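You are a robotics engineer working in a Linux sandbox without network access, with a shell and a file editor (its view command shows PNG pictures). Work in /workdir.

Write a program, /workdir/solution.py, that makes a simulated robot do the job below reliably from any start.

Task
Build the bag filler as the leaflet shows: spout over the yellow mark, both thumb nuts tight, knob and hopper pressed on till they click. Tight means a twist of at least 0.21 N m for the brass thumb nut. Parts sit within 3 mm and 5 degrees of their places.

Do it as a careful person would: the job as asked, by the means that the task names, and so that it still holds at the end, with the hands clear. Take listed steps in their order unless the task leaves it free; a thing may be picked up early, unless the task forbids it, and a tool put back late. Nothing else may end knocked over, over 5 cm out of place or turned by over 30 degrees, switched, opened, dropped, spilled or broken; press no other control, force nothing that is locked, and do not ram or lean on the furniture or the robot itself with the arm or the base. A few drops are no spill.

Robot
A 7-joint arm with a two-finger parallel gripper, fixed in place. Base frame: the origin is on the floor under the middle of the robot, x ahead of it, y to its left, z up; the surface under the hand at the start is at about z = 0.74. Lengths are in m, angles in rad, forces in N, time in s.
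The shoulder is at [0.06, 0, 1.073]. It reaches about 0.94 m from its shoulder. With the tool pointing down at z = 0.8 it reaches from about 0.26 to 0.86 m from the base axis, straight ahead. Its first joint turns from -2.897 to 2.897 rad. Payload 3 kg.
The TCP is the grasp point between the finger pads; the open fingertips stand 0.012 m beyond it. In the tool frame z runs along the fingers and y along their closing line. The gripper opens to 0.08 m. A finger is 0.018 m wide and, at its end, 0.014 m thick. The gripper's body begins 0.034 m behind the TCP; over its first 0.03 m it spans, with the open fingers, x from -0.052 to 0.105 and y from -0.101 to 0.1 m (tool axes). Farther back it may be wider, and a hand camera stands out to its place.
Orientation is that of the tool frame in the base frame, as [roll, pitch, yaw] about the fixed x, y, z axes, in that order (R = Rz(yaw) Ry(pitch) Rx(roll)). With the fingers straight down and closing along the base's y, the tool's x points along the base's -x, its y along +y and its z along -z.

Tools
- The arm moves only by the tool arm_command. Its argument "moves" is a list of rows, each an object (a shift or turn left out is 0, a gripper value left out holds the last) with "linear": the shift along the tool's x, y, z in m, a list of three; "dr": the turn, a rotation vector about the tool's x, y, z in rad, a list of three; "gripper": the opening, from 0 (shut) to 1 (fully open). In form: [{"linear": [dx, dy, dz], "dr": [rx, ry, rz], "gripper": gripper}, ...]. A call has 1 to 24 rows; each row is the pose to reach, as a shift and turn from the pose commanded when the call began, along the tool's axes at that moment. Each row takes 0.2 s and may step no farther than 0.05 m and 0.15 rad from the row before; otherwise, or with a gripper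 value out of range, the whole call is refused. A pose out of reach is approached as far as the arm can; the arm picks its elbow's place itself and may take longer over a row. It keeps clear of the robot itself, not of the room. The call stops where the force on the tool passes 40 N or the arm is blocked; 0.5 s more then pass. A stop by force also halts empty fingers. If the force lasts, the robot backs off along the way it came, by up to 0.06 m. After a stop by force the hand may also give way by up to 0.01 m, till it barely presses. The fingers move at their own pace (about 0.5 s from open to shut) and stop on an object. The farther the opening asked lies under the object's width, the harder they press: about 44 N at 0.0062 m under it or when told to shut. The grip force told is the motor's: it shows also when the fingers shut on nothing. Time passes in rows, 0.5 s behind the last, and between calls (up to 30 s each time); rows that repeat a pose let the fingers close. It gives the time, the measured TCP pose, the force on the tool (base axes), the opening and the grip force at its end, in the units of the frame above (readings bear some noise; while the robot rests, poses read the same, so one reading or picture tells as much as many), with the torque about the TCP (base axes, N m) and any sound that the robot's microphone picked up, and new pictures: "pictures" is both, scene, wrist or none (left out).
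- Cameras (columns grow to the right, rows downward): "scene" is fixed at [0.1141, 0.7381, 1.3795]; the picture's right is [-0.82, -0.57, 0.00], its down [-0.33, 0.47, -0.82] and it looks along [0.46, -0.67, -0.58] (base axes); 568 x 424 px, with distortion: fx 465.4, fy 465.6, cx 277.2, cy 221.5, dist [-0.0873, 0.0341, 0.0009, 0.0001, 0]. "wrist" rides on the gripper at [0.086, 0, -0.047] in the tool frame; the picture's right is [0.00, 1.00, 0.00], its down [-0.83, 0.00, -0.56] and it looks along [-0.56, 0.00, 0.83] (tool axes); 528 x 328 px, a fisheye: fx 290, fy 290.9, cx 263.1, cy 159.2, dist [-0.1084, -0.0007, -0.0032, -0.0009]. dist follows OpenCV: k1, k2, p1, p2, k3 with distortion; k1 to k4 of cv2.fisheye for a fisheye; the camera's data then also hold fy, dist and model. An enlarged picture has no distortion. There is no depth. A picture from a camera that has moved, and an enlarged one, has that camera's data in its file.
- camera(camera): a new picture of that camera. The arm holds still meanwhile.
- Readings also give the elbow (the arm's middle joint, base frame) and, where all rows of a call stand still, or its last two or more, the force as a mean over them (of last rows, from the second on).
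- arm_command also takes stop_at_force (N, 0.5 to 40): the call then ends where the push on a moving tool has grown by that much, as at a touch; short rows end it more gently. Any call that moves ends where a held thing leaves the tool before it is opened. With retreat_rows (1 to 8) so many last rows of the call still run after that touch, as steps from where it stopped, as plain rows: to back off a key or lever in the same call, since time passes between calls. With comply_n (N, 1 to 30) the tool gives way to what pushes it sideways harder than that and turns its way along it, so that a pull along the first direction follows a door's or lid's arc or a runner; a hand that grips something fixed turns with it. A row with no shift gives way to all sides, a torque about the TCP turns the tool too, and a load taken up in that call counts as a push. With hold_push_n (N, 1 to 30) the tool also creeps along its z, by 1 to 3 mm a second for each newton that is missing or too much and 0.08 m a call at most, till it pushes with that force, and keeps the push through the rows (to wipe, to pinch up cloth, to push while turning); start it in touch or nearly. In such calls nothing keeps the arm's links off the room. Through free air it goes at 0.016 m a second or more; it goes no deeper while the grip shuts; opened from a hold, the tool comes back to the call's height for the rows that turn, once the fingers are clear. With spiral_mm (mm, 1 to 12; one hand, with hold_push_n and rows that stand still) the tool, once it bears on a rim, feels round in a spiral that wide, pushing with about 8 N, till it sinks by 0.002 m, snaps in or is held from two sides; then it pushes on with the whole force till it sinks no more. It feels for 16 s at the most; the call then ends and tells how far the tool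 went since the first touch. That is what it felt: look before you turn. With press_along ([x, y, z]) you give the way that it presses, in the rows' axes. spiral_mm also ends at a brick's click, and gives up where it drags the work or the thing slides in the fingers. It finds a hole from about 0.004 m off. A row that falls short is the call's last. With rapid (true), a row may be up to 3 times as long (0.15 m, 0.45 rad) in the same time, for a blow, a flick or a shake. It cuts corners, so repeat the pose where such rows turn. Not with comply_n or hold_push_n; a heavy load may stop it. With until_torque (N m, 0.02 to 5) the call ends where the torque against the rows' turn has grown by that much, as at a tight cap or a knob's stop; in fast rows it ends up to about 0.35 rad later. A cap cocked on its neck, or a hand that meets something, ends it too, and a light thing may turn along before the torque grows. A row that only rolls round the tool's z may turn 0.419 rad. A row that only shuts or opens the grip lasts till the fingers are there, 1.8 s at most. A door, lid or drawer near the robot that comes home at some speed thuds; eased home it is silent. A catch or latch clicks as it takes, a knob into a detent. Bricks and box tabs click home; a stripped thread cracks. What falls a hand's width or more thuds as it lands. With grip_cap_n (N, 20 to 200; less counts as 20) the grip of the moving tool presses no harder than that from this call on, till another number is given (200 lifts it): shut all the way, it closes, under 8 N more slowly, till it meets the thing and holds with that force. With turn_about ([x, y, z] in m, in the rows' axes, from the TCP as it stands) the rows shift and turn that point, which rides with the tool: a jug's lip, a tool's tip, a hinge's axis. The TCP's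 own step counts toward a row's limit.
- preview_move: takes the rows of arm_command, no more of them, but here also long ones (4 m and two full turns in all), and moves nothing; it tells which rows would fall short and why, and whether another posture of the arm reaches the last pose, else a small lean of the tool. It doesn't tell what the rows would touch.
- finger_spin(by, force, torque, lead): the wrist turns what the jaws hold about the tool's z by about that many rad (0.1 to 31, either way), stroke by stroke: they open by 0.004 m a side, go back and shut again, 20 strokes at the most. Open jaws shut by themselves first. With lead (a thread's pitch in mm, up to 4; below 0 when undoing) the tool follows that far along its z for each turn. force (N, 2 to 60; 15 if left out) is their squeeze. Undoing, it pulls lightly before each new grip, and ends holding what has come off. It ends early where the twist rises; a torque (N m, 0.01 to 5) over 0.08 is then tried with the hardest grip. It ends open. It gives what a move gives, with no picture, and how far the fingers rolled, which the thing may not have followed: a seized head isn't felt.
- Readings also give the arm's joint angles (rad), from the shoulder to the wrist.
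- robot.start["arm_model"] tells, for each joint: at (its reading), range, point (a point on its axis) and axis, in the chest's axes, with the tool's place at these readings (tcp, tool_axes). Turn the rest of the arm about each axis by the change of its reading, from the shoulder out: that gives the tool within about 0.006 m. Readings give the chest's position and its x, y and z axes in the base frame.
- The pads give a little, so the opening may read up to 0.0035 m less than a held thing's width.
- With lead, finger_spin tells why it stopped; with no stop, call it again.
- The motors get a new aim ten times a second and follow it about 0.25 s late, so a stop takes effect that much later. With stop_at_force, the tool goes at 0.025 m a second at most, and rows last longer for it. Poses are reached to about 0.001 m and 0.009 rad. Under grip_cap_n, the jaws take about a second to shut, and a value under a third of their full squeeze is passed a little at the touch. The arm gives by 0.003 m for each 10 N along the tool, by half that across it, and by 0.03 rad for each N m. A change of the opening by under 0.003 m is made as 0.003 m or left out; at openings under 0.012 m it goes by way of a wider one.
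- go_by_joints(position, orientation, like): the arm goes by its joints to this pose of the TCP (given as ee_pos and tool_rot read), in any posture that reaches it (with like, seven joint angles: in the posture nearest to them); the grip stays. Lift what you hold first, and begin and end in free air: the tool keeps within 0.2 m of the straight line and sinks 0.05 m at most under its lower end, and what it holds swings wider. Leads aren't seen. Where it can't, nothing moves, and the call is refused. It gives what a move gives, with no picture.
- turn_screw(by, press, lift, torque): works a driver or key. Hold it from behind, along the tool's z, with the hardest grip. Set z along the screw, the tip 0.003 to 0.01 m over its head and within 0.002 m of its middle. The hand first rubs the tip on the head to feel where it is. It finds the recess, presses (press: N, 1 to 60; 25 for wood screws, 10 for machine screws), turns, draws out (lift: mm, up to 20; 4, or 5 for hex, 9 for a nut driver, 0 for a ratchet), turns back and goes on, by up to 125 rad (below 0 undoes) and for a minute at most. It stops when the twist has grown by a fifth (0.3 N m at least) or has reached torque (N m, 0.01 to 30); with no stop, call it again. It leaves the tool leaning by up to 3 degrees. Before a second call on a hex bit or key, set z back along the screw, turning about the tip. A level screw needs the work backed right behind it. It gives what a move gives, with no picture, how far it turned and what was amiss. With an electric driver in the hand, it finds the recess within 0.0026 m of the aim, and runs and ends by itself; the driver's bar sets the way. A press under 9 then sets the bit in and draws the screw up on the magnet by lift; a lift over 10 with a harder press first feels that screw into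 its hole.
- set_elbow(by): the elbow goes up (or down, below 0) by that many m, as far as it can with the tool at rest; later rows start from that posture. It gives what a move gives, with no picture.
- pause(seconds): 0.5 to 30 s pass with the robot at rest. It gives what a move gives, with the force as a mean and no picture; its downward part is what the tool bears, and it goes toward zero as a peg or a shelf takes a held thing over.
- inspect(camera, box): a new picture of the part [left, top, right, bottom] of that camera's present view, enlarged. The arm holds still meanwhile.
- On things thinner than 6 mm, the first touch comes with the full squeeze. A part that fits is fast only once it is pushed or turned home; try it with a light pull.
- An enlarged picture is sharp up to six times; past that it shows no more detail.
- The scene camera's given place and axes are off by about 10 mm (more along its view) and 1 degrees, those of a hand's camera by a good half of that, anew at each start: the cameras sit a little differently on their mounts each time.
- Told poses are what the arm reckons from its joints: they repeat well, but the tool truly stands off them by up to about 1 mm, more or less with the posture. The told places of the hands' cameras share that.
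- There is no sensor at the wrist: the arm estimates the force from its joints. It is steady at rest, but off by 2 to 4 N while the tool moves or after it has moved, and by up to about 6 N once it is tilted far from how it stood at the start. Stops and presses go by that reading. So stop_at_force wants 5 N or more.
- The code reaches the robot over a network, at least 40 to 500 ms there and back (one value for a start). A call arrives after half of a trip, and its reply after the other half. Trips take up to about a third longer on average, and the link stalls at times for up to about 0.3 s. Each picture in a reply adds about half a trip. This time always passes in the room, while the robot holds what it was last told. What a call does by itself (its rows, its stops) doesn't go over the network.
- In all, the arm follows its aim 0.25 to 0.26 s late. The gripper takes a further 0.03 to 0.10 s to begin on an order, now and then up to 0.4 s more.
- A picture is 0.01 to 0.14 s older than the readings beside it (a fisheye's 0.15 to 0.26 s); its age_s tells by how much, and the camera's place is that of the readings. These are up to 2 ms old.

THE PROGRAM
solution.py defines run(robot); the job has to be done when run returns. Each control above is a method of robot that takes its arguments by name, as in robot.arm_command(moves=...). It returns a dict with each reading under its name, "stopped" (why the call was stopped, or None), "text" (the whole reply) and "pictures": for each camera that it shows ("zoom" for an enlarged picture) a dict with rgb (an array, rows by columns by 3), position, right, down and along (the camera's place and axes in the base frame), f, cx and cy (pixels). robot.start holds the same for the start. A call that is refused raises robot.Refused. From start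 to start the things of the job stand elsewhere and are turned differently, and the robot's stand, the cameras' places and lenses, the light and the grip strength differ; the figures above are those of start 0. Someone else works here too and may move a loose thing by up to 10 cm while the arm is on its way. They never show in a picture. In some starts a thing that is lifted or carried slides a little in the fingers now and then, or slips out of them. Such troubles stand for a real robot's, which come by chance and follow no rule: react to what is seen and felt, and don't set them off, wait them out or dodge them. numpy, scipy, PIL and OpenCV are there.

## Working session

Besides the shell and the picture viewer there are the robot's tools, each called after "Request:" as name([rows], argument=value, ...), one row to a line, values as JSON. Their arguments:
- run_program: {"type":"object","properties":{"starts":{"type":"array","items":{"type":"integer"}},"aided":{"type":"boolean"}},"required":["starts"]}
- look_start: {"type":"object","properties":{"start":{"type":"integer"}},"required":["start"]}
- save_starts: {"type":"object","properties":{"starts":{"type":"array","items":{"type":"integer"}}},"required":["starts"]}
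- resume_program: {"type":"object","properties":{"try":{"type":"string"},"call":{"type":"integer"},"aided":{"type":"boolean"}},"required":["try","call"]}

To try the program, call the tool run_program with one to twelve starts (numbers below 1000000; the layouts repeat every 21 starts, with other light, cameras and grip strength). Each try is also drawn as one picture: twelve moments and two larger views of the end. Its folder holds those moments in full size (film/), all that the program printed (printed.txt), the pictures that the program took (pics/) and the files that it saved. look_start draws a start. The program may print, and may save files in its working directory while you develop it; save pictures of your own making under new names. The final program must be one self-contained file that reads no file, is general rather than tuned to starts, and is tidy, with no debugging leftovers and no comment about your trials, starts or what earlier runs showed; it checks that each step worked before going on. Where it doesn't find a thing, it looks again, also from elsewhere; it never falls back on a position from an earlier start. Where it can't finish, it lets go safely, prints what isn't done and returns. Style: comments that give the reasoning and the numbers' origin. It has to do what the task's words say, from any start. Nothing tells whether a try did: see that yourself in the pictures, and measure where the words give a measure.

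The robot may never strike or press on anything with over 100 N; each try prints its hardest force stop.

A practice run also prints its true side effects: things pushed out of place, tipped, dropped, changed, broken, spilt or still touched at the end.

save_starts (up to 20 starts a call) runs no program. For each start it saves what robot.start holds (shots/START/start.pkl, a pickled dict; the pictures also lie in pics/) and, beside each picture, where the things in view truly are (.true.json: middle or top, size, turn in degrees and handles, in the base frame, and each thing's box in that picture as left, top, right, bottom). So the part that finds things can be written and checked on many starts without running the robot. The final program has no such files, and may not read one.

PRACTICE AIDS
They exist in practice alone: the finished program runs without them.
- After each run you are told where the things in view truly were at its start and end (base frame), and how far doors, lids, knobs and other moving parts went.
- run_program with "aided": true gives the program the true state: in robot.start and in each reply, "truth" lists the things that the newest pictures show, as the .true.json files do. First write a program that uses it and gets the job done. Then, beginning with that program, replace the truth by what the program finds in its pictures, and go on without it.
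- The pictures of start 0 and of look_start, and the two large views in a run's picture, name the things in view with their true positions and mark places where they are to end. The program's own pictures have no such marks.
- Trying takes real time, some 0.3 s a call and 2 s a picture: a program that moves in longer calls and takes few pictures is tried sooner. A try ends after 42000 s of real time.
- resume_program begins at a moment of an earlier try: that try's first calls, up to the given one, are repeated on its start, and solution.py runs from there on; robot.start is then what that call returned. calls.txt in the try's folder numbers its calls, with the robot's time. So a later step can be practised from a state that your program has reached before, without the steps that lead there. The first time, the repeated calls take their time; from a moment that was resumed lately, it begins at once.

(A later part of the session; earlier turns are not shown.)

```bash
cd /workdir && cat src/60_job.py
```

```text
# ---------------------------------------------------------------------------------------------
# The workplace: what is where, and getting about in it
# ---------------------------------------------------------------------------------------------

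CRUISE = TABLE + ROD_TOP + 18 * MM   # the empty hand keeps above this on its way
SKIM = TABLE + 45 * MM               # a load keeps above this, which clears the pegs and the small parts
SKIM_ROOM = 25 * MM                  # the arm lags behind its aim and so cuts corners by up to 10 mm
OWN_AREA = 0.66                      # this job's parts lie so near its base; other jobs' parts look alike
SURVEY_HEIGHT = 1.08                 # the fingertips pass 70 mm over the leaning leaflets
SURVEY_BOX = [113, 0, 413, 300]      # 60 degrees across: neighbouring views overlap by half

# Turn from the azimuth, pitch, height over the mark and distance back from it. Turns round the
# tool's axis tell the camera's place, and different heights tell its direction.
CALIBRATION_POSES = [(0, 0.3, 0.28, 0), (0, 0, 0.2, 0.05), (0, -0.2, 0.25, 0.12), (-1.5, 0, 0.2, 0.03),
                     (-1.5, 0, 0.34, 0.03), (1.5, 0, 0.34, 0.03), (1.5, 0, 0.2, 0.03), (3, 0, 0.2, 0), (3, 0, 0.32, 0)]


class Trouble(Exception):
    """Something is not as the plan has it."""


class Workplace:
    def __init__(self, robot):
        self.arm = Arm(robot)
        self.loose = []                   # parts still to be mounted
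        self.built = []                   # the base and all that is on it
        self.doubted = []                 # parts that a closer look did not bear out
        self.clutter = np.zeros((0, 3))   # points on everything else
        self.touched = np.zeros((0, 3))   # where the fingertips may have met something unseen
        self.lost = None                  # the part that last went missing, where it did
        self.bare = np.zeros((0, 2))      # level places with bare table round them
        self.held = self.grasp = None     # the part in the fingers, and the tool's pose in its frame
        self.held_width = 0.0             # as read when it was gripped
        self.surveys = 0

    def things(self, *without):
        return [thing for thing in self.loose + self.built if thing not in (*without, self.held)]

    def obstacles(self, near, *without, radius=0.3):
        points = np.vstack([self.clutter, self.touched] + [thing.points() for thing in self.things(*without)])
        return points[np.linalg.norm(points[:, :2] - near[:2, 3], axis=1) < radius]

    def load_boxes(self):
        """Boxes round the fingers and what they hold."""
        boxes = list(finger_boxes(self.arm.width))
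        if self.held:
            points = carry(inv(self.grasp), self.held.shape.cloud)
            points = np.vstack([points, points * [1, -1, 1]])
            boxes.append([points.min(0), points.max(0)])
        return np.array(boxes)

    def room(self, tool):
        points = self.obstacles(tool)
        return min(body_gap(tool, points), gap(tool, self.load_boxes(), points))

    def heights(self, way, first, last):
        """The empty hand flies over everything. A load rises only for what is in its way: should it
        slip out, a short fall leaves it standing, while after a long one it may roll off the table."""
        corners = box_corners(np.vstack([self.load_boxes(), BODY_BOXES]))
        hangs = [-carry(tool, corners)[:, 2].min() for tool in way]
        top = max(CRUISE + max(hangs), min(first, last))
        while top < 1.15 and any(self.room(drawn_in(lifted(tool, top))) < AMPLE_ROOM for tool in way):
            top += 0.02
        if not self.held:
            return np.linspace(max(top, first), max(top, last), len(way))

        def lowest(tool, hang):
            levels = np.linspace(top, SKIM + hang, 12)
            for z, lower in zip(levels, levels[1:]):
                below = drawn_in(lifted(tool, lower))
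                if not reachable(below) or self.room(below) < SKIM_ROOM:
                    return z
            return levels[-1]

        return ndimage.maximum_filter1d(list(map(lowest, way, hangs)), 3)

    def route(self, target, stretch):
        """Straight up, across, and straight down to the target."""
        start = self.arm.aim
        stations = [start, target]
        if apart(start, target) > 0.03 or np.linalg.norm(as_six(inv(start) @ target)[3:]) > 0.15:
            way = swing(start, target, 0.025 if self.held else 0.04)
            stations[1:1] = map(lifted, way, self.heights(way, start[2, 3], target[2, 3]))
        path = [tool for a, b in zip(stations, stations[1:]) for tool in line(a, b)]
        # Close to its two ends the way may be as far out as they are.
        ends = [(end[2, 3], posture(end).stretch, end) for end in (start, target)]
        path = [drawn_in(tool, max([stretch] + [far + MM - 0.3 * max(0, tool[2, 3] - z - 0.05) - apart(tool, end)
                                                for z, far, end in ends])) for tool in path]
        return [tool for a, b in zip([start] + path, path) for tool in line(a, b, 0.049)]

    def travel(self, target):
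        """Where a row falls short, the rest of the way is taken nearer to the shoulder."""
        arm = self.arm
        for stretch in EASY_STRETCH - np.array([0, 0.02, 0.04]):
            # Joints 1 and 3 creep in opposite senses on each round trip, till joint 1 meets its end.
            if abs(arm.reply["joint angles"][2]) > 1.1 and not self.held:
                arm.follow(self.route(drawn_in(lifted(arm.aim, 1.13 - arm.aim[2, 3]), 0.56), stretch))
                if arm.pose[2, 3] > 1.05:
                    arm.untwist()
            arrived = arm.follow(self.route(target, stretch), still=2)
            self.feel_for_part()
            if arrived:
                return
            if arm.reply["stopped"]:
                break
        raise Trouble("the arm was stopped on its way")

    def feel_for_part(self):
        """Jaws that lose their part shut further, maybe on a rod, so they are opened before any move."""
        if self.held and (self.arm.width < 0.6 * self.held_width - 0.5 * MM or "left the tool" in self.arm.reply["text"]):
            self.lost, self.held = Thing(self.held.kind, self.arm.pose @ inv(self.grasp)), None
            self.arm.fingers(self.held_width + PLAY)
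            raise Trouble(f"the {self.lost.kind} slipped out of the fingers")

    # ----- Looking from near by -----

    def occluders(self, thing, tool):
        others = [other for other in self.things(thing) if apart(other.pose, thing.pose) < 0.25]
        if self.held and self.held is not thing:
            others.append(Thing(self.held.kind, tool @ inv(self.grasp)))
        return others

    def viewpoint(self, thing, like):
        """A free pose, much like the given one, that shows as much of the thing's edges as can be."""
        distance = 0.16 + 0.45 * (thing.shape.high - thing.shape.low).max()
        options = []
        # The camera looks 0.6 rad off the tool's axis. Past a held plate it has to look sideways.
        for twist, pitch, aside, farther in itertools.product(np.arange(-3, 5) * np.pi / 4, (pitch_of(like), -0.3, 0, 0.4),
                                                              (0, -0.7, 0.7), (1, 1.35)):
            sight = unit(np.array([-0.5, aside, 0.87])) * distance * farther + self.arm.mount[:3, 3]
            options.append((0.15 * abs(twist) + 0.5 * abs(pitch - pitch_of(like)) + 0.3 * abs(aside) + 0.3 * (farther - 1),
                            hand_pose(thing.middle(), yaw_of(like) + twist, pitch) @ shift(*-sight)))
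        best, least = None, np.inf
        for cost, tool in sorted(options, key=lambda option: option[0]):
            if cost >= least:
                break
            if reachable(tool, EASY_STRETCH) and self.room(tool) > AMPLE_ROOM:
                view = self.arm.view_from(tool)
                seen = len(outline(view, thing.shape, thing.pose, self.occluders(thing, tool))[0])
                cost += 2 * (1 - seen / len(thing.shape.edges((inv(thing.pose) @ view.pose)[:3, 3])[0]))
                if cost < least:
                    best, least = tool, cost
        if best is None:
            raise Trouble(f"there is no view of the {thing.kind}")
        return best

    def picture_of(self, thing, margin=8 * MM):
        """Takes in the edges that show from here, and a margin round them."""
        arm = self.arm
        edges = outline(arm.view_from(arm.pose), thing.shape, thing.pose, self.occluders(thing, arm.pose))[0]
        points = carry(thing.pose, edges if len(edges) else thing.shape.corners)
        return arm.picture(arm.box_round(np.vstack([points + margin * way for way in (*np.eye(3), *-np.eye(3))])))

    def measure(self, thing, views, across, up):
        """Fits a thing at rest within so many mm; returns pose and support."""
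        lean = thing.lean()
        turns = 4 if thing.kind in (*PLATES, "base") else 20 * (30 < lean < 150)
        tilts = 5 * (thing in self.loose and np.abs(lean - np.array(LOOKS[thing.kind].leans)).min() > 1)
        return fit(views, thing.shape, thing.pose, spans(across, across, up, tilts, tilts, turns),
                   others=self.occluders(thing, self.arm.pose), frame=shift(*thing.middle()))

    def look_at(self, thing, like, across, expected):
        """The pose of a thing at about its known height, or None; and the views taken.

        If it doesn't show well, or is farther off than expected, a wider view from a second side is tried.
        """
        views, seen = [], None
        for twist, margin in ((0, 8 * MM), (1.5, 30 * MM)):
            self.travel(self.viewpoint(thing, turn(z=twist) @ like))
            views.append(self.picture_of(thing, margin))
            found, support = self.measure(thing, views[-1:], across, 2.5)
            say("look", thing.kind, as_six(inv(thing.pose) @ found) * 1e3, support)  # DEV
            if support > 0.5:
                seen = self.levelled(thing, found, thing.pose[2, 3], views[-1:])
                if apart(seen, thing.pose) < expected:
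                    break
        return seen, views

    def levelled(self, thing, found, z, views):
        """One view tells a height only to 1 mm. Where it is known, a second fit is held to it."""
        before, thing.pose = thing.pose, lifted(found, z - found[2, 3])
        found, thing.pose = self.measure(thing, views, 3, 0)[0], before
        return found

    def move_base(self, place):
        change = place @ inv(self.built[0].pose)
        for thing in self.built:
            thing.pose = change @ thing.pose

    # ----- Looking round -----

    def ring(self, radius, pitch, first, last):
        angles = np.linspace(first, last, int((last - first) / 0.36) + 2)
        if azimuth(self.arm.aim[:3, 3]) > angles.mean():
            angles = angles[::-1]
        views = []
        for angle in angles:
            self.travel(drawn_in(around(radius, angle, SURVEY_HEIGHT, pitch)))
            views.append(self.arm.picture(SURVEY_BOX))
        return views

    def views_round(self, place):
        """Views from all sides, slanting by 30 degrees: these also show what lies under the assembly."""
        views = []
        for twist in np.arange(-2, 4) * np.pi / 3 + 0.3:
            above = level(*place[:2, 3], SURVEY_HEIGHT, azimuth(place[:3, 3]) + twist) @ shift(-0.14)
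            tool = drawn_in(above @ turn(y=np.pi))
            if reachable(tool):
                self.travel(tool)
                views.append(self.arm.picture(SURVEY_BOX))
        return views

    def calibrate(self, base):
        self.built = [Thing("base", base)]
        mark = Thing("mark", base @ MARK_ON_BASE)
        views = []
        for twist, pitch, height, back in CALIBRATION_POSES:
            yaw = azimuth(mark.pose[:3, 3]) + twist
            self.travel(drawn_in(hand_pose(carry(level(*mark.pose[:3, 3], yaw), [-back, 0, height]), yaw, pitch)))
            views.append(self.picture_of(mark, 25 * MM))
        solution = calibrate(views, base)
        if solution is None:
            self.built = []
            raise Trouble("the yellow mark is not where it seemed to be")
        self.arm.mount_error, self.built[0].pose = solution

    def look_round(self):
        """Finds the base, all parts that aren't on it yet and the clutter; each time from other places.

        The inner ring of views covers the whole table. The outer one looks steeply at its far
        half, beside and behind the base, where small parts stand in front of the leaflet.
        """
        odd, wider = self.surveys % 2, 0.1 * (self.surveys % 3)
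        self.surveys += 1
        self.arm.fingers(FULL_OPENING)
        views = self.ring(0.42 + 0.06 * odd, 0.25 + 0.1 * odd, -1.3 - wider, 1.5 + wider / 2)
        base = find_base(Survey(views), self.built)
        if not self.built:
            if base is None:
                raise Trouble("the base is not to be seen")
            self.calibrate(base)
            views = [self.arm.view_from(None, view) for view in views]
        elif base is not None and apart(base, self.built[0].pose) > 4 * MM:
            self.move_base(base)
        towards = azimuth(self.built[0].pose[:3, 3])
        views += self.ring(0.7 - 0.05 * odd, 0.2, towards - 1.1 - wider, towards + 0.6 + wider)
        if self.lost:
            views += self.views_round(self.lost.pose)
        self.take_stock(Survey(views))

    def take_stock(self, survey):
        before = self.loose + [self.lost] * bool(self.lost)

        def penalty(part):
            """For being far from where such a part was, and for each time that a closer look found none."""
            distance = min([apart(other.pose, part.pose) for other in before if other.kind == part.kind], default=0)
            doubts = sum(other.kind == part.kind and apart(other.pose, part.pose) < 15 * MM for other in self.doubted)
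            return np.clip(distance - 0.12, 0, 0.25) + 0.3 * doubts

        boards = survey.leaflets()
        survey.on_table &= survey.within(self.built[0].middle()[None], OWN_AREA)
        self.loose = []
        for kind in filter(GRIPS.get, LOOKS):
            missing = sum(step.kind == kind for step in STEPS[len(self.built) - 1:])
            if missing:
                self.loose += find_parts(survey, kind, missing, self.things(), self.built, penalty)
        self.clutter = np.vstack([survey.clutter(self.things() + boards)] + [board.points() for board in boards])
        self.bare = survey.bare
```

```bash
cd /workdir && sed -n 1,240p src/70_mount.py
```

```text
# ---------------------------------------------------------------------------------------------
# The job
# ---------------------------------------------------------------------------------------------

TIGHT = 0.4         # N m: the 0.21 asked for, plus the 0.19 by which the reading wanders
SEATED = 2.8 * MM   # within the 3 mm asked for
ATTEMPTS = 8        # for each step


class Job(Workplace):
    def __init__(self, robot):
        super().__init__(robot)
        self.first_sight = self.first_support = None   # of the held part, right after the grip
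        self.resting = None                            # how it lay, as on the table over the origin
        self.unfastened = False                        # the last part has yet to be screwed or pressed
        self.least_room = LEAST_ROOM                   # for a pick; less as a last resort

    # ----- Picking and setting down -----

    def see_in_hand(self, expected):
        """The part's pose in the tool's frame, its support, and how far that is from the expected.

        The pads centre it, but it can slide and tip. A round part's tilt is hard to see, so a
        change has to fit clearly better than none.
        """
        part, tool = self.held, self.arm.pose
        part.pose = tool @ expected
        views = [self.picture_of(part, 12 * MM)]
        twist = 0.7 * (part.kind in PLATES)
        found, support = fit(views, part.shape, part.pose, spans(1.5, 1, 1.5, yaw=twist),
                             spans(0.5, 0.5, 0.5, pitch=0.2, yaw=twist), frame=tool)
        for reach in (6, 16):
            other, rival = fit(views, part.shape, part.pose, spans(reach, 1, reach, pitch=reach, yaw=twist), frame=tool)
            if rival > support + CLEARLY_MORE:
                found, support = other, rival
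        corners = part.shape.corners
        return inv(tool) @ found, support, np.linalg.norm(carry(found, corners) - carry(part.pose, corners), axis=1).max()

    def follow_slide(self):
        """Corrects the grasp by what the part has moved since it was gripped; True if it has.

        Comparing with the first sight cancels the fit's bias along the line of sight.
        """
        seen, support, moved = self.see_in_hand(self.first_sight)
        say("slide", as_six(seen @ inv(self.first_sight)) * 1e3, support, moved * 1e3)  # DEV
        if support < 0.55 * self.first_support:
            self.arm.move(self.arm.aim)
            self.feel_for_part()
            raise Trouble(f"the {self.held.kind} is no longer as it was gripped")
        if moved > 1.2 * MM:
            self.grasp, self.first_sight = inv(seen) @ self.first_sight @ self.grasp, seen
        return moved > 1.2 * MM

    def aim_at(self, part):
        """Measures a part from over it. A plate that was shifted along itself still meets many of its
        edges where they were, so plates are sought farther round."""
        views = [self.picture_of(part, 14 * MM)]
        found, support = self.measure(part, views, 40 if part.kind in PLATES else 12, 10)
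        say("hover", (found - part.pose)[:3, 3] * 1e3, support, part.foot(), part.lean())  # DEV
        if support < SOME_SUPPORT:
            self.doubted.append(part)
        if support < SOME_SUPPORT or apart(found, part.pose) > 14 * MM:
            raise Trouble(f"the {part.kind} is not where it was seen")
        part.pose = self.levelled(part, found, grounded(Thing(part.kind, found), self.things(part))[2, 3], views)

    def pick(self, part, pick):
        arm = self.arm
        reach = pick.grasp @ shift(y=pick.aside)
        part.pose = pick.tool @ inv(reach)
        arm.fingers(pick.opening)
        self.travel(backed_off(pick.tool, part.points()[:, 2].max() + 35 * MM - pick.tool[2, 3]))
        self.aim_at(part)
        tool = part.pose @ reach
        if arm.probe(backed_off(tool, 15 * MM), 12 * MM):
            arm.settle(backed_off(tool, 15 * MM))
            arm.probe(tool, 4 * MM)
        if np.linalg.norm((arm.pose - tool)[:3, 3]) > 2.5 * MM:
            tips = box_corners(finger_boxes(pick.opening)[:1])
            self.touched = np.vstack([self.touched, carry(arm.pose, tips[tips[:, 2] > 0])])
            arm.move(backed_off(arm.aim, 30 * MM), 15 * MM)
            raise Trouble(f"the fingers did not get round the {part.kind}")
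        arm.fingers(0, grip_cap_n=30 if part.kind == "hopper" else 200)   # its wall is thin plastic
        say("grip", arm.width * 1e3, arm.reply["gripper_force"], arm.reply["force"], as_six(inv(tool) @ arm.pose) * 1e3)  # DEV
        if abs(arm.width - pick.width + MM) > pick.slack or arm.width < 0.5 * MM:
            arm.fingers(pick.opening)
            arm.move(backed_off(arm.aim, 30 * MM), 15 * MM)
            self.doubted.append(part)
            raise Trouble(f"what the fingers felt was not the {part.kind}")
        # Where the hand stands off its aim, the part lies that much off, unless the pads centre it.
        self.grasp = pick.grasp @ nudge(as_six(inv(tool) @ arm.pose) * [1, 0, 1, 0, 1, 0])
        self.held, self.held_width = part, arm.width
        self.resting = turn(z=-yaw_of(tool)) @ shift(*-part.middle()[:2], TABLE - part.foot()) @ part.pose
        self.first_sight, self.first_support, off = self.see_in_hand(inv(self.grasp))
        say("first", as_six(self.first_sight @ self.grasp) * 1e3, self.first_support, off * 1e3)  # DEV
        if off > 3 * MM:
            self.grasp = inv(self.first_sight)
        # Slowly off a peg (22 mm high) that it may stand on. No part weighs over 3 N, and none is forced.
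        free = arm.move(lifted(tool, 30 * MM), 10 * MM, stop_at_force=25)
        self.feel_for_part()
        if not free:
            self.let_go(part.pose)
            self.doubted.append(part)
            raise Trouble(f"the {part.kind} does not come up")

    def let_go(self, place):
        self.arm.fingers(self.held_width + PLAY + 3 * MM)
        self.held.pose, self.held = place, None
        self.arm.move(lifted(self.arm.aim, 30 * MM), 15 * MM)

    def free_places(self, part, resting):
        """Level frames on the floor with bare table for the resting part; roomy and near ones first.

        Their x runs across the arm, since the hand can lean farthest to the sides.
        """
        taken, bare = cKDTree(self.obstacles(part.pose, part, radius=2.0)[:, :2]), cKDTree(self.bare)
        places = []
        for radius, angle in itertools.product(np.arange(0.36, 0.66, 0.04), np.arange(-1.5, 1.5, 0.1)):
            for twist in (np.pi / 2, 0)[:1 + (part.kind in PLATES)]:
                place = level(*around(radius, angle, 0)[:3, 3], angle + twist)
                ground = carry(place @ resting, part.shape.cloud[::7])[:, :2]
                free = taken.query(ground)[0].min()
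                if free > 25 * MM and apart(place, self.built[0].pose) < OWN_AREA - 0.1 and bare.query(ground)[0].max() < 15 * MM:
                    places.append((apart(place, part.pose) - 6 * min(free, 0.14) + abs(radius - 0.5), place))
        return [place for _, place in sorted(places, key=lambda pair: pair[0])]

    def set_down(self, tool):
        place = tool @ inv(self.grasp)
        self.travel(lifted(tool, 30 * MM))
        self.follow_slide()
        self.travel(lifted(place, 15 * MM) @ self.grasp)
        self.arm.probe(lifted(place, -MM) @ self.grasp, 2 * MM)
        self.feel_for_part()
        self.let_go(place)

    def clear_top(self, part):
        """Takes the loose things that stand on a part off it."""
        for thing in self.loose:
            if thing is not part and part.shape.holds(carry(inv(part.pose), [*thing.middle()[:2], thing.foot() - 5 * MM])):
                if not self.put_aside(thing):
                    raise Trouble(f"the {thing.kind} stands on the {part.kind}")

    def put_aside(self, part, suits=lambda moved: True):
        """Takes the part to a free place, as near to upright as can be; False if there is no way.

        So close to the table the hand can't turn by a right angle. A squat part is then let go still
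        leaning, as little as can be, and tips the rest of the way: a knob from 27 degrees, a nut from 40.
        """
        self.clear_top(part)
        kind, now, obstacles = part.kind, part.lean(), self.obstacles(part.pose, part)
        for lean in (lean for lean in LOOKS[kind].leans if lean < now + 25):
            places = self.free_places(part, rest(kind, lean, TABLE))[:12:4]
            for short in (0,) if now - lean < 45 or kind == "long sleeve" else (0, 10, 20, 30):
                for place in places:
                    plan = plan_move(part, place @ rest(kind, lean + short, TABLE), obstacles, self.obstacles(place, part),
                                     self.least_room, askew=kind != "long sleeve" and now < 45)
                    if not plan:
                        break
                    moved = Thing(kind, place @ rest(kind, lean, TABLE))
                    if lean or suits(moved):
                        say("aside", kind, place[:2, 3] * 1e3, np.degrees([pitch_of(plan.pick.tool), plan.pick.tool[2, 1], pitch_of(plan.place)]), now, lean, short, plan.cost)  # DEV
                        self.pick(part, plan.pick)
                        self.set_down(plan.place)
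                        if short:
                            part.pose = moved.pose
                        return True
        return False

    def make_room(self, part):
        """Puts aside a neighbour that keeps the hand from the part; False if that is no help."""
        def free_without(*others):
            obstacles = self.obstacles(part.pose, part, *others)
            return any(best_pick(part, grasp, width, obstacles, self.least_room)
                       for _, width, grasp in grasps(part.kind, False))

        near = cKDTree(part.points())
        distance = {thing: near.query(thing.points())[0].min() for thing in self.loose if thing is not part}
        neighbours = sorted((thing for thing in distance if distance[thing] < 0.11), key=distance.get)
        if free_without() or not free_without(*neighbours):
            return False
        return any(map(self.put_aside, [thing for thing in neighbours if free_without(thing)] or neighbours))

    def prepare(self, step, goal):
        """A part for the step and a plan for it. Where no one grasp will do, it is first stood elsewhere."""
        def plan_for(thing):
            plans = (plan_move(thing, goal, self.obstacles(thing.pose, part), self.obstacles(goal, part),
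                               self.least_room, drop * MM) for drop in step.drops)
            return next(filter(None, plans), None)

        parts = [thing for thing in self.loose if thing.kind == step.kind]
        if not parts:
            raise Trouble(f"no {step.kind} is to be seen")
        # The highest first: that one stands on something, and may be in the other's way.
        part = max(parts, key=lambda thing: round(thing.middle()[2] / 0.003) - apart(thing.pose, goal))
        self.clear_top(part)
        for _ in range(6):
            plan = plan_for(part)
            # A fallen part is best stood up first; only the short sleeve is squared well enough by the pads.
            if not (plan and (part.lean() < 1 or part.kind == "short sleeve")) and self.put_aside(part, plan_for):
                continue
            if plan:
                say("plan", plan.cost, np.degrees([pitch_of(plan.pick.tool), pitch_of(plan.place)]), plan.drop * 1e3, posture(plan.pick.tool).stretch * 1e3, plan.pick.grasp[:3, 3] * 1e3, plan.pick.aside * 1e3)  # DEV
                return part, plan
            if not self.make_room(part):
                break
        if part.lean() > 1 and (pick := rough_pick(part, self.obstacles(part.pose, part), self.least_room)):
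            say("rough", np.degrees(pitch_of(pick.tool)), pick.width * 1e3, pick.cost)  # DEV
            self.pick(part, pick)
            raise Trouble(f"the {part.kind} lay too awkwardly to be stood up")
        self.doubted.append(part)
        self.least_room, self.touched = MM, self.touched[:0]
        raise Trouble(f"there is no way to grip the {part.kind}")

    # ----- Mounting -----

    def find_host(self, host, like):
        """One view errs by about 1 mm, so a small difference is only taken by half."""
        found, _ = self.look_at(host, like, 8 if host.kind == "base" else 3, 3 * MM)
        if found is None:
            raise Trouble(f"the {host.kind} is not where it was")
        change = inv(host.pose) @ found
        say("host", as_six(change) * 1e3)  # DEV
        if np.abs(carry(change, host.shape.corners) - host.shape.corners).max() < 3 * MM:
            found = host.pose @ nudge(as_six(change) / 2)
        if host is self.built[0]:
            self.move_base(found)
        host.pose = found

    def lower(self, seated, step, drop):
        """Lowers the held part from over its entry; True if it gets to where it is to be let go."""
        arm = self.arm
        end = drop or -2 * MM
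        inside = max(step.entry - 4 * MM, drop + 1.5 * MM)

        def height():
            return arm.pose[2, 3] - seated[2, 3]

        if not arm.probe(lifted(seated, step.entry + 4 * MM), 5 * MM):
            return False
        arm.settle(lifted(seated, step.entry + 4 * MM))
```

```bash
cd /workdir && sed -n 241,440p src/70_mount.py; cat build.py; cat dev/debug.py
```

```text
        if not arm.probe(lifted(seated, max(step.entry - 7 * MM, end)), 1.5 * MM) and height() > inside:
            self.feel_for_part()
            arm.spiral()
            say("spiral", (arm.pose - seated)[:3, 3] * 1e3)  # DEV
        # From here on the host leads: going on from where it has pushed the hand eases the side load.
        for _ in range(3):
            if not drop + 1.5 * MM < height() <= inside:
                break
            arm.move(lifted(arm.pose, end - height()), 4 * MM, still=1, stop_at_force=GUARD)
        self.feel_for_part()
        say("down", (arm.pose - seated)[:3, 3] * 1e3, arm.reply["force"])  # DEV
        return height() <= min(inside, drop + 10 * MM)

    def set_on(self, step, host, seat, plan):
        for attempt in range(3):
            if attempt:
                self.find_host(host, plan.place)
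            for _ in range(4):
                self.travel(lifted(host.pose @ seat, step.entry + 20 * MM) @ self.grasp)
                if not self.follow_slide():
                    break
            if self.lower(host.pose @ seat @ self.grasp, step, plan.drop):
                return self.let_go(host.pose @ step.seat)
            above = (lifted(host.pose @ seat, step.entry + 20 * MM) @ self.grasp)[2, 3]
            self.arm.move(lifted(self.arm.aim, above - self.arm.aim[2, 3]), 10 * MM)
        raise Trouble(f"the {step.kind} does not go on")

    def sits(self, part, entry):
        """Looks whether the part is at its seat; a slanting sight shows its height.

        If it isn't, but has caught above it or beside it, it is given that pose.
        """
        seat = part.pose
        found, views = self.look_at(part, hand_pose((0, 0, 0), yaw_of(self.arm.aim), -0.3), 8, SEATED)
        if found is None:
            rise = min(entry, 40 * MM) / 2
            found, support = fit(views, part.shape, lifted(seat, rise), spans(12, 12, rise / MM + 4, 10, 10, 4),
                                 others=self.occluders(part, self.arm.pose))
            say("caught", as_six(inv(part.pose) @ found) * 1e3, support)  # DEV
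            if support < SOME_SUPPORT:
                self.lost = part
                raise Trouble(f"the {part.kind} is not on its seat")
        say("check", as_six(inv(part.pose) @ found) * 1e3)  # DEV
        if np.linalg.norm((found - seat)[:3, 3]) < SEATED and found[2, 2] > np.cos(0.07):
            return True
        part.pose = found
        return False

    def host_of(self, step):
        return next(thing for thing in self.built if thing.kind == step.host)

    def place(self, step):
        host = self.host_of(step)
        for _ in range(3):
            part, plan = self.prepare(step, host.pose @ step.seat)
            seat = inv(host.pose) @ plan.place @ inv(plan.pick.grasp)   # turned as suits the hand
            self.find_host(host, plan.place)
            self.pick(part, plan.pick)
            self.arm.clicked = False
            try:
                self.set_on(step, host, seat, plan)
            except Trouble:
                # What slips out right over its seat may well have dropped into it.
                if self.held or apart(self.lost.pose, host.pose @ step.seat) > 20 * MM:
                    raise
                part.pose = host.pose @ step.seat
            if self.sits(part, step.entry):
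                self.loose.remove(part)
                self.built.append(part)
                self.unfastened = step.sink > 0
                return
        raise Trouble(f"the {step.kind} keeps catching")

    # ----- Fastening -----

    def screw_down(self, nut, sink):
        """Runs the nut down in long strokes of the wrist, then tightens it.

        The least grip slips round a seated nut before the twist can do harm, so it serves for the
        quick strokes. The tightening is slow, at the full grip, and has to be felt twice running.
        """
        arm = self.arm
        middle = carry(nut.pose, [0, 0, 20 * MM - sink])   # the pads span the wheel all the way down
        half_stroke, opening = LAST_JOINT[1] - 0.4, GRIPS["nut"][0].width * MM + 2 * PLAY
        start = hand_pose(middle, azimuth(middle) - LAST_JOINT[0])
        arm.fingers(opening)
        self.travel(lifted(start, 25 * MM))
        arm.settle(lifted(start, 25 * MM))
        if not arm.probe(start, 5 * MM):
            raise Trouble("the fingers did not get round the nut")

        def turn_back(to):
            arm.roll(to - yaw_of(inv(start) @ arm.aim), 0.41, opening)

        def holds_against(twist):
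            turn_back(0)
            arm.fingers(0, grip_cap_n=200)
            return not arm.roll(0.9, 0.04, until_torque=twist) and "torque" in arm.reply["stopped"]

        needed = sink / THREAD_PITCH * np.pi / half_stroke
        tight = False
        for stroke in range(1, int(2 * needed)):
            turn_back(-half_stroke)
            free = arm.roll(2 * half_stroke, 0.41, 0, grip_cap_n=20, until_torque=0.3)
            say("stroke", stroke, (arm.pose - start)[:3, 3] * 1e3, arm.width * 1e3, arm.reply["force"], arm.reply["ft_torque"][2])  # DEV
            if arm.width < 25 * MM:
                break
            if stroke > needed - (0 if free else 2):
                # A weak grip may slip before the reading has grown by the whole margin.
                twist = TIGHT if stroke < needed + 4 else 0.3
                tight = holds_against(twist) and holds_against(twist)
                if tight:
                    break
        arm.fingers(opening)
        arm.move(lifted(arm.aim, 30 * MM), 15 * MM)
        if not tight:
            raise Trouble("the nut does not get tight")

    def press_home(self, part):
        """Presses with the fingertips, shut on the knob and spread on the hopper's rim, till it clicks."""
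        arm = self.arm
        opening = 73 * MM if part.kind == "hopper" else 0.0
        touch = carry(part.pose, [0, 0, part.shape.height + 12 * MM])
        obstacles = self.obstacles(part.pose, part)
        tool = min(filter(reachable, (hand_pose(touch, yaw_of(arm.aim) + twist) for twist in np.arange(8) * np.pi / 4)),
                   key=lambda tool: strain(tool, opening, obstacles)[0], default=None)
        if tool is None:
            raise Trouble(f"the {part.kind} is out of reach")
        arm.fingers(opening, grip_cap_n=20)
        self.travel(lifted(tool, 15 * MM))
        arm.settle(lifted(tool, 15 * MM))
        arm.probe(tool, 3 * MM)
        # The arm gives like a spring of 2 to 3 N per mm, so each stage adds some 10 N, up to 45 N.
        for depth in np.arange(6, 23, 4) * MM:
            if arm.clicked or not arm.move(lifted(tool, -depth), 1.5 * MM, still=1):
                break
            say("press", (arm.pose - tool)[:3, 3] * 1e3, arm.reply["force"])  # DEV
        arm.move(lifted(tool, 20 * MM), 8 * MM)
        if not arm.clicked:
            raise Trouble(f"the {part.kind} did not click")

    def fasten(self, step):
        part = self.built[-1]
        part.pose = self.host_of(step).pose @ step.seat
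        if part.kind == "nut":
            self.screw_down(part, step.sink)
        elif not self.arm.clicked:
            self.press_home(part)
        part.pose = lifted(part.pose, -step.sink)
        if part.kind == "nut" and not self.sits(part, step.sink):
            raise Trouble("the nut has stuck before its seat")
        self.unfastened = False

    # ----- The whole -----

    def free_hand(self):
        """Lays what is held on the table, the way up that it was found, and lifts the hand clear."""
        if self.held:
            pick = Pick(0, self.arm.aim, self.grasp, self.held_width, 0)
            self.arm.move(lifted(self.arm.aim, 20 * MM), 10 * MM)
            for place in self.free_places(self.held, self.resting):
                plan = best_place(self.held.kind, pick, place @ self.resting, self.obstacles(place), 0.02)
                if plan:
                    self.travel(lifted(plan.place, 40 * MM))
                    self.arm.probe(lifted(plan.place, plan.drop or -MM), 3 * MM)
                    self.let_go(place @ self.resting)
                    break
        self.travel(drawn_in(lifted(self.arm.aim, max(0, SURVEY_HEIGHT - self.arm.aim[2, 3]))))

    def steps_left(self):
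        return STEPS[max(len(self.built) - 1 - self.unfastened, 0):]

    def build(self):
        """After any trouble the whole workplace is looked over anew."""
        troubles = 0
        while self.steps_left() and troubles < ATTEMPTS:
            step = self.steps_left()[0]
            try:
                if troubles or not self.surveys:
                    self.free_hand()
                    self.look_round()
                if not self.unfastened:
                    self.place(step)
                if self.unfastened:
                    self.fasten(step)
                troubles, self.least_room, self.touched = 0, LEAST_ROOM, self.touched[:0]
            except (Trouble, self.arm.robot.Refused) as trouble:
                print(f"Trouble with the {step.kind}: {trouble}.")
                troubles += 1


def run(robot):
    job = Job(robot)
    job.build()
    try:
        job.free_hand()
    except (Trouble, robot.Refused) as trouble:
        print(f"The hand could not be put out of the way: {trouble}.")
    left = [step.kind for step in job.steps_left()]
    print(f"Not done: {', '.join(left)}." if left else "The bag filler is built.")
"""python3 build.py            -> final, lines marked '# DEV' dropped
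   python3 build.py extras...  -> dev build"""
import glob,sys
files=sorted(glob.glob('/workdir/src/*.py'))
def source(dev): return '\n'.join(''.join(l for l in open(f) if dev or not l.rstrip().endswith('# DEV')).rstrip('\n')+'\n' for f in files)
if __name__=='__main__':
    s=source(len(sys.argv)>1)
    for extra in sys.argv[1:]: s+='\n\n'+open(extra).read()
    open('/workdir/solution.py','w').write(s); compile(s,'solution.py','exec')
import pickle as _pk, time as _t
import builtins as _b
_OUT=open('log.txt','w'); _TAIL=[]
def print(*a,**k):
    _b.print(*a,file=_OUT,flush=True); t=' '.join(map(str,a))
    if t.startswith(('Trouble','Not done','The ','END','INJ')): _TAIL.append(t.replace('Trouble with the ','')[:70])
_LOG=[]; DBG=[]; RANKS={}; _T0=_t.time(); _N=[0]; _SURV=[]
def _f(x):
    if isinstance(x,(str,bool,np.bool_)): return str(x)
    if np.ndim(x): return '['+' '.join(f'{v:.1f}' for v in np.ravel(x))+']'
    return f'{x:.3g}'
def say(*a): print('  ',*map(_f,a),f'#{len(_LOG)-1}',flush=True)
def extra(r):
    keys=('clock','ee_pos','tool_rot','force:','mean force','ft_torque','width','gripper_force','joint angles','elbow','joints allow','chest','truth')
    return ' | '.join(l for l in r['text'].split('\n') if l and not l.startswith(keys))[:420].replace("the force on the tool changed by as much as was asked; the commanded pose now lies on the row's line, as far along as the tool got",'FORCE')
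class _Spy:
    def __init__(s,r): s.r=r; s.start=r.start; s.Refused=r.Refused
    def __getattr__(s,name):
        def call(**k):
            _N[0]+=1; r=getattr(s.r,name)(**k)
            if name not in('inspect','camera'):
                e=extra(r)
                if r.get('stopped') or name!='arm_command' or any(w in e for w in('reach','sound','click','thud','spiral','hear')): print('     >',_N[0],name,e,flush=True)
            return r
        return call
def _pack(v): return dict(png=cv2.imencode('.jpg',v.rgb.astype(np.uint8),[1,97])[1],usable=cv2.imencode('.png',v.usable)[1],focal=v.focal,centre=v.centre,told=v.told,pose=v.pose)
_fit=fit; _QUIET=[0]
def fit(views,shape,guess,spread,sigma=None,others=(),frame=None):
    r=_fit(views,shape,guess,spread,sigma,others,frame)
    kind=[k for k,v in SHAPES.items() if v is shape][0]
    if not _QUIET[0]:
        _LOG.append(dict(kind=kind,guess=guess,spread=spread,sigma=sigma,frame=frame,others=[(o.kind,o.pose) for o in others],found=r[0],support=r[1],views=[_pack(v) for v in views]))
    return r
_surf=Survey.surfaces
def _s(self): _SURV.append([_pack(v) for v in self.views]); return _surf(self)
Survey.surfaces=_s
_look=Workplace.look_round
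def _l(self):
    _QUIET[0]=1
    try: _look(self)
    finally: _QUIET[0]=0
    print('SURVEY',_stamp(self),_f(as_six(self.arm.mount_error)*1e3),' '.join(t.kind[:3]+_f(np.round(t.middle()*1e3)).replace('.0','')+(f'L{t.lean():.0f}' if t.lean()>1 else '')+f'r{RANKS.get(t,0):.1f}' for t in self.things()),flush=True)
Workplace.look_round=_l
def _stamp(j): return f"call {_N[0]} sim {j.arm.reply['clock']:.0f} cpu {_t.process_time():.0f} real {_t.time()-_T0:.0f}"
_STATES={}
_mount=Job.place
def _m(self,step):
    print(step.kind.upper(),_stamp(self),flush=True); a=self.arm
    _STATES[_N[0]]=dict(loose=[(t.kind,t.pose) for t in self.loose],built=[(t.kind,t.pose) for t in self.built],clutter=self.clutter,bare=self.bare,aim=a.aim,mount_error=a.mount_error,told_mount=a.told_mount,surveys=self.surveys,lens=dict(rgb=np.zeros(a.lens.rgb.shape,np.uint8),f=a.lens.focal[0],fy=a.lens.focal[1],cx=a.lens.centre[0],cy=a.lens.centre[1],model='fisheye',dist=a.lens.dist,position=[0,0,0],right=[1,0,0],down=[0,1,0],along=[0,0,1]))
    return _mount(self,step)
Job.place=_m
_run=run; RESUME=None
def run(robot):
    spy=_Spy(robot)
    if RESUME:
        st=_pk.load(open(f'/workdir/runs/{RESUME[0]}/states.pkl','rb'))[RESUME[1]]; _N[0]=RESUME[1]
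        spy.start=dict(robot.start,pictures={'wrist':st['lens']}); init=Workplace.__init__
        def _i(self,r):
            init(self,r); self.loose=[Thing(*t) for t in st['loose']]; self.built=[Thing(*t) for t in st['built']]
            self.clutter,self.bare,self.surveys=st['clutter'],st['bare'],st['surveys']; a=self.arm; a.aim,a.mount_error,a.told_mount=st['aim'],st['mount_error'],st['told_mount']
        Workplace.__init__=_i
    try: _run(spy)
    except Exception:
        import traceback; print(traceback.format_exc()); _TAIL.append('CRASH')
    finally:
        print('END real',round(_t.time()-_T0))
        _b.print(' | '.join(_TAIL)[-420:])
        for n,o in(('fits',_LOG),('states',_STATES),('surveys',_SURV)): _pk.dump(o,open(n+'.pkl','wb'))
```

```bash
cd /workdir && python3 build.py dev/debug.py && rm -rf dev/src_b3 && cp -r src dev/src_b3 && df -h /workdir | tail -1 && cat dev/stats.py
```

```text
/dev/vda        252G  3.1G   79G   4% /
import re,sys,glob,collections,numpy as np
D=collections.defaultdict(list)
for f in sorted(sum((glob.glob(f'/workdir/runs/{r}_start*/log.txt') for r in sys.argv[1:]),[])):
    step=None; s=f.split('start')[1].split('/')[0]
    for l in open(f):
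        m=re.match(r'([A-Z ]+) call',l)
        if m and m[1]!='SURVEY': step=m[1].lower()
        v=lambda k=0:[float(x) for x in re.findall(r'\[([^\]]*)\]',l)[k].split()]
        t=l.split(']')[-1].split()
        if l.startswith('   look '): D['look '+l[8:].split(' [')[0]+(' (host)' if l[8:].split(' [')[0]!=step else '')].append((float(t[0]),s))
        if l.startswith('   hover'): D['hover '+step].append((float(t[0]),s))
        if l.startswith('   first'): D['first '+step].append((float(t[0]),s))
        if l.startswith('   check'): D['check '+step].append((-round(np.linalg.norm(v()[:3]),1),s))
        if l.startswith('   plan'): drop=float(l.split(']')[1].split()[0])
        if l.startswith('   down'): D['down '+step].append((-round(v()[2]-drop,1),s)); D['side '+step].append((-round(np.hypot(*v()[:2]),1),s))
for k in sorted(D): print(f'{k:22s} n{len(D[k]):3d} med {np.median([a for a,_ in D[k]]):5.2f} ',' '.join(f'{a:.2f}@{s}' for a,s in sorted(D[k])[:3]))
```

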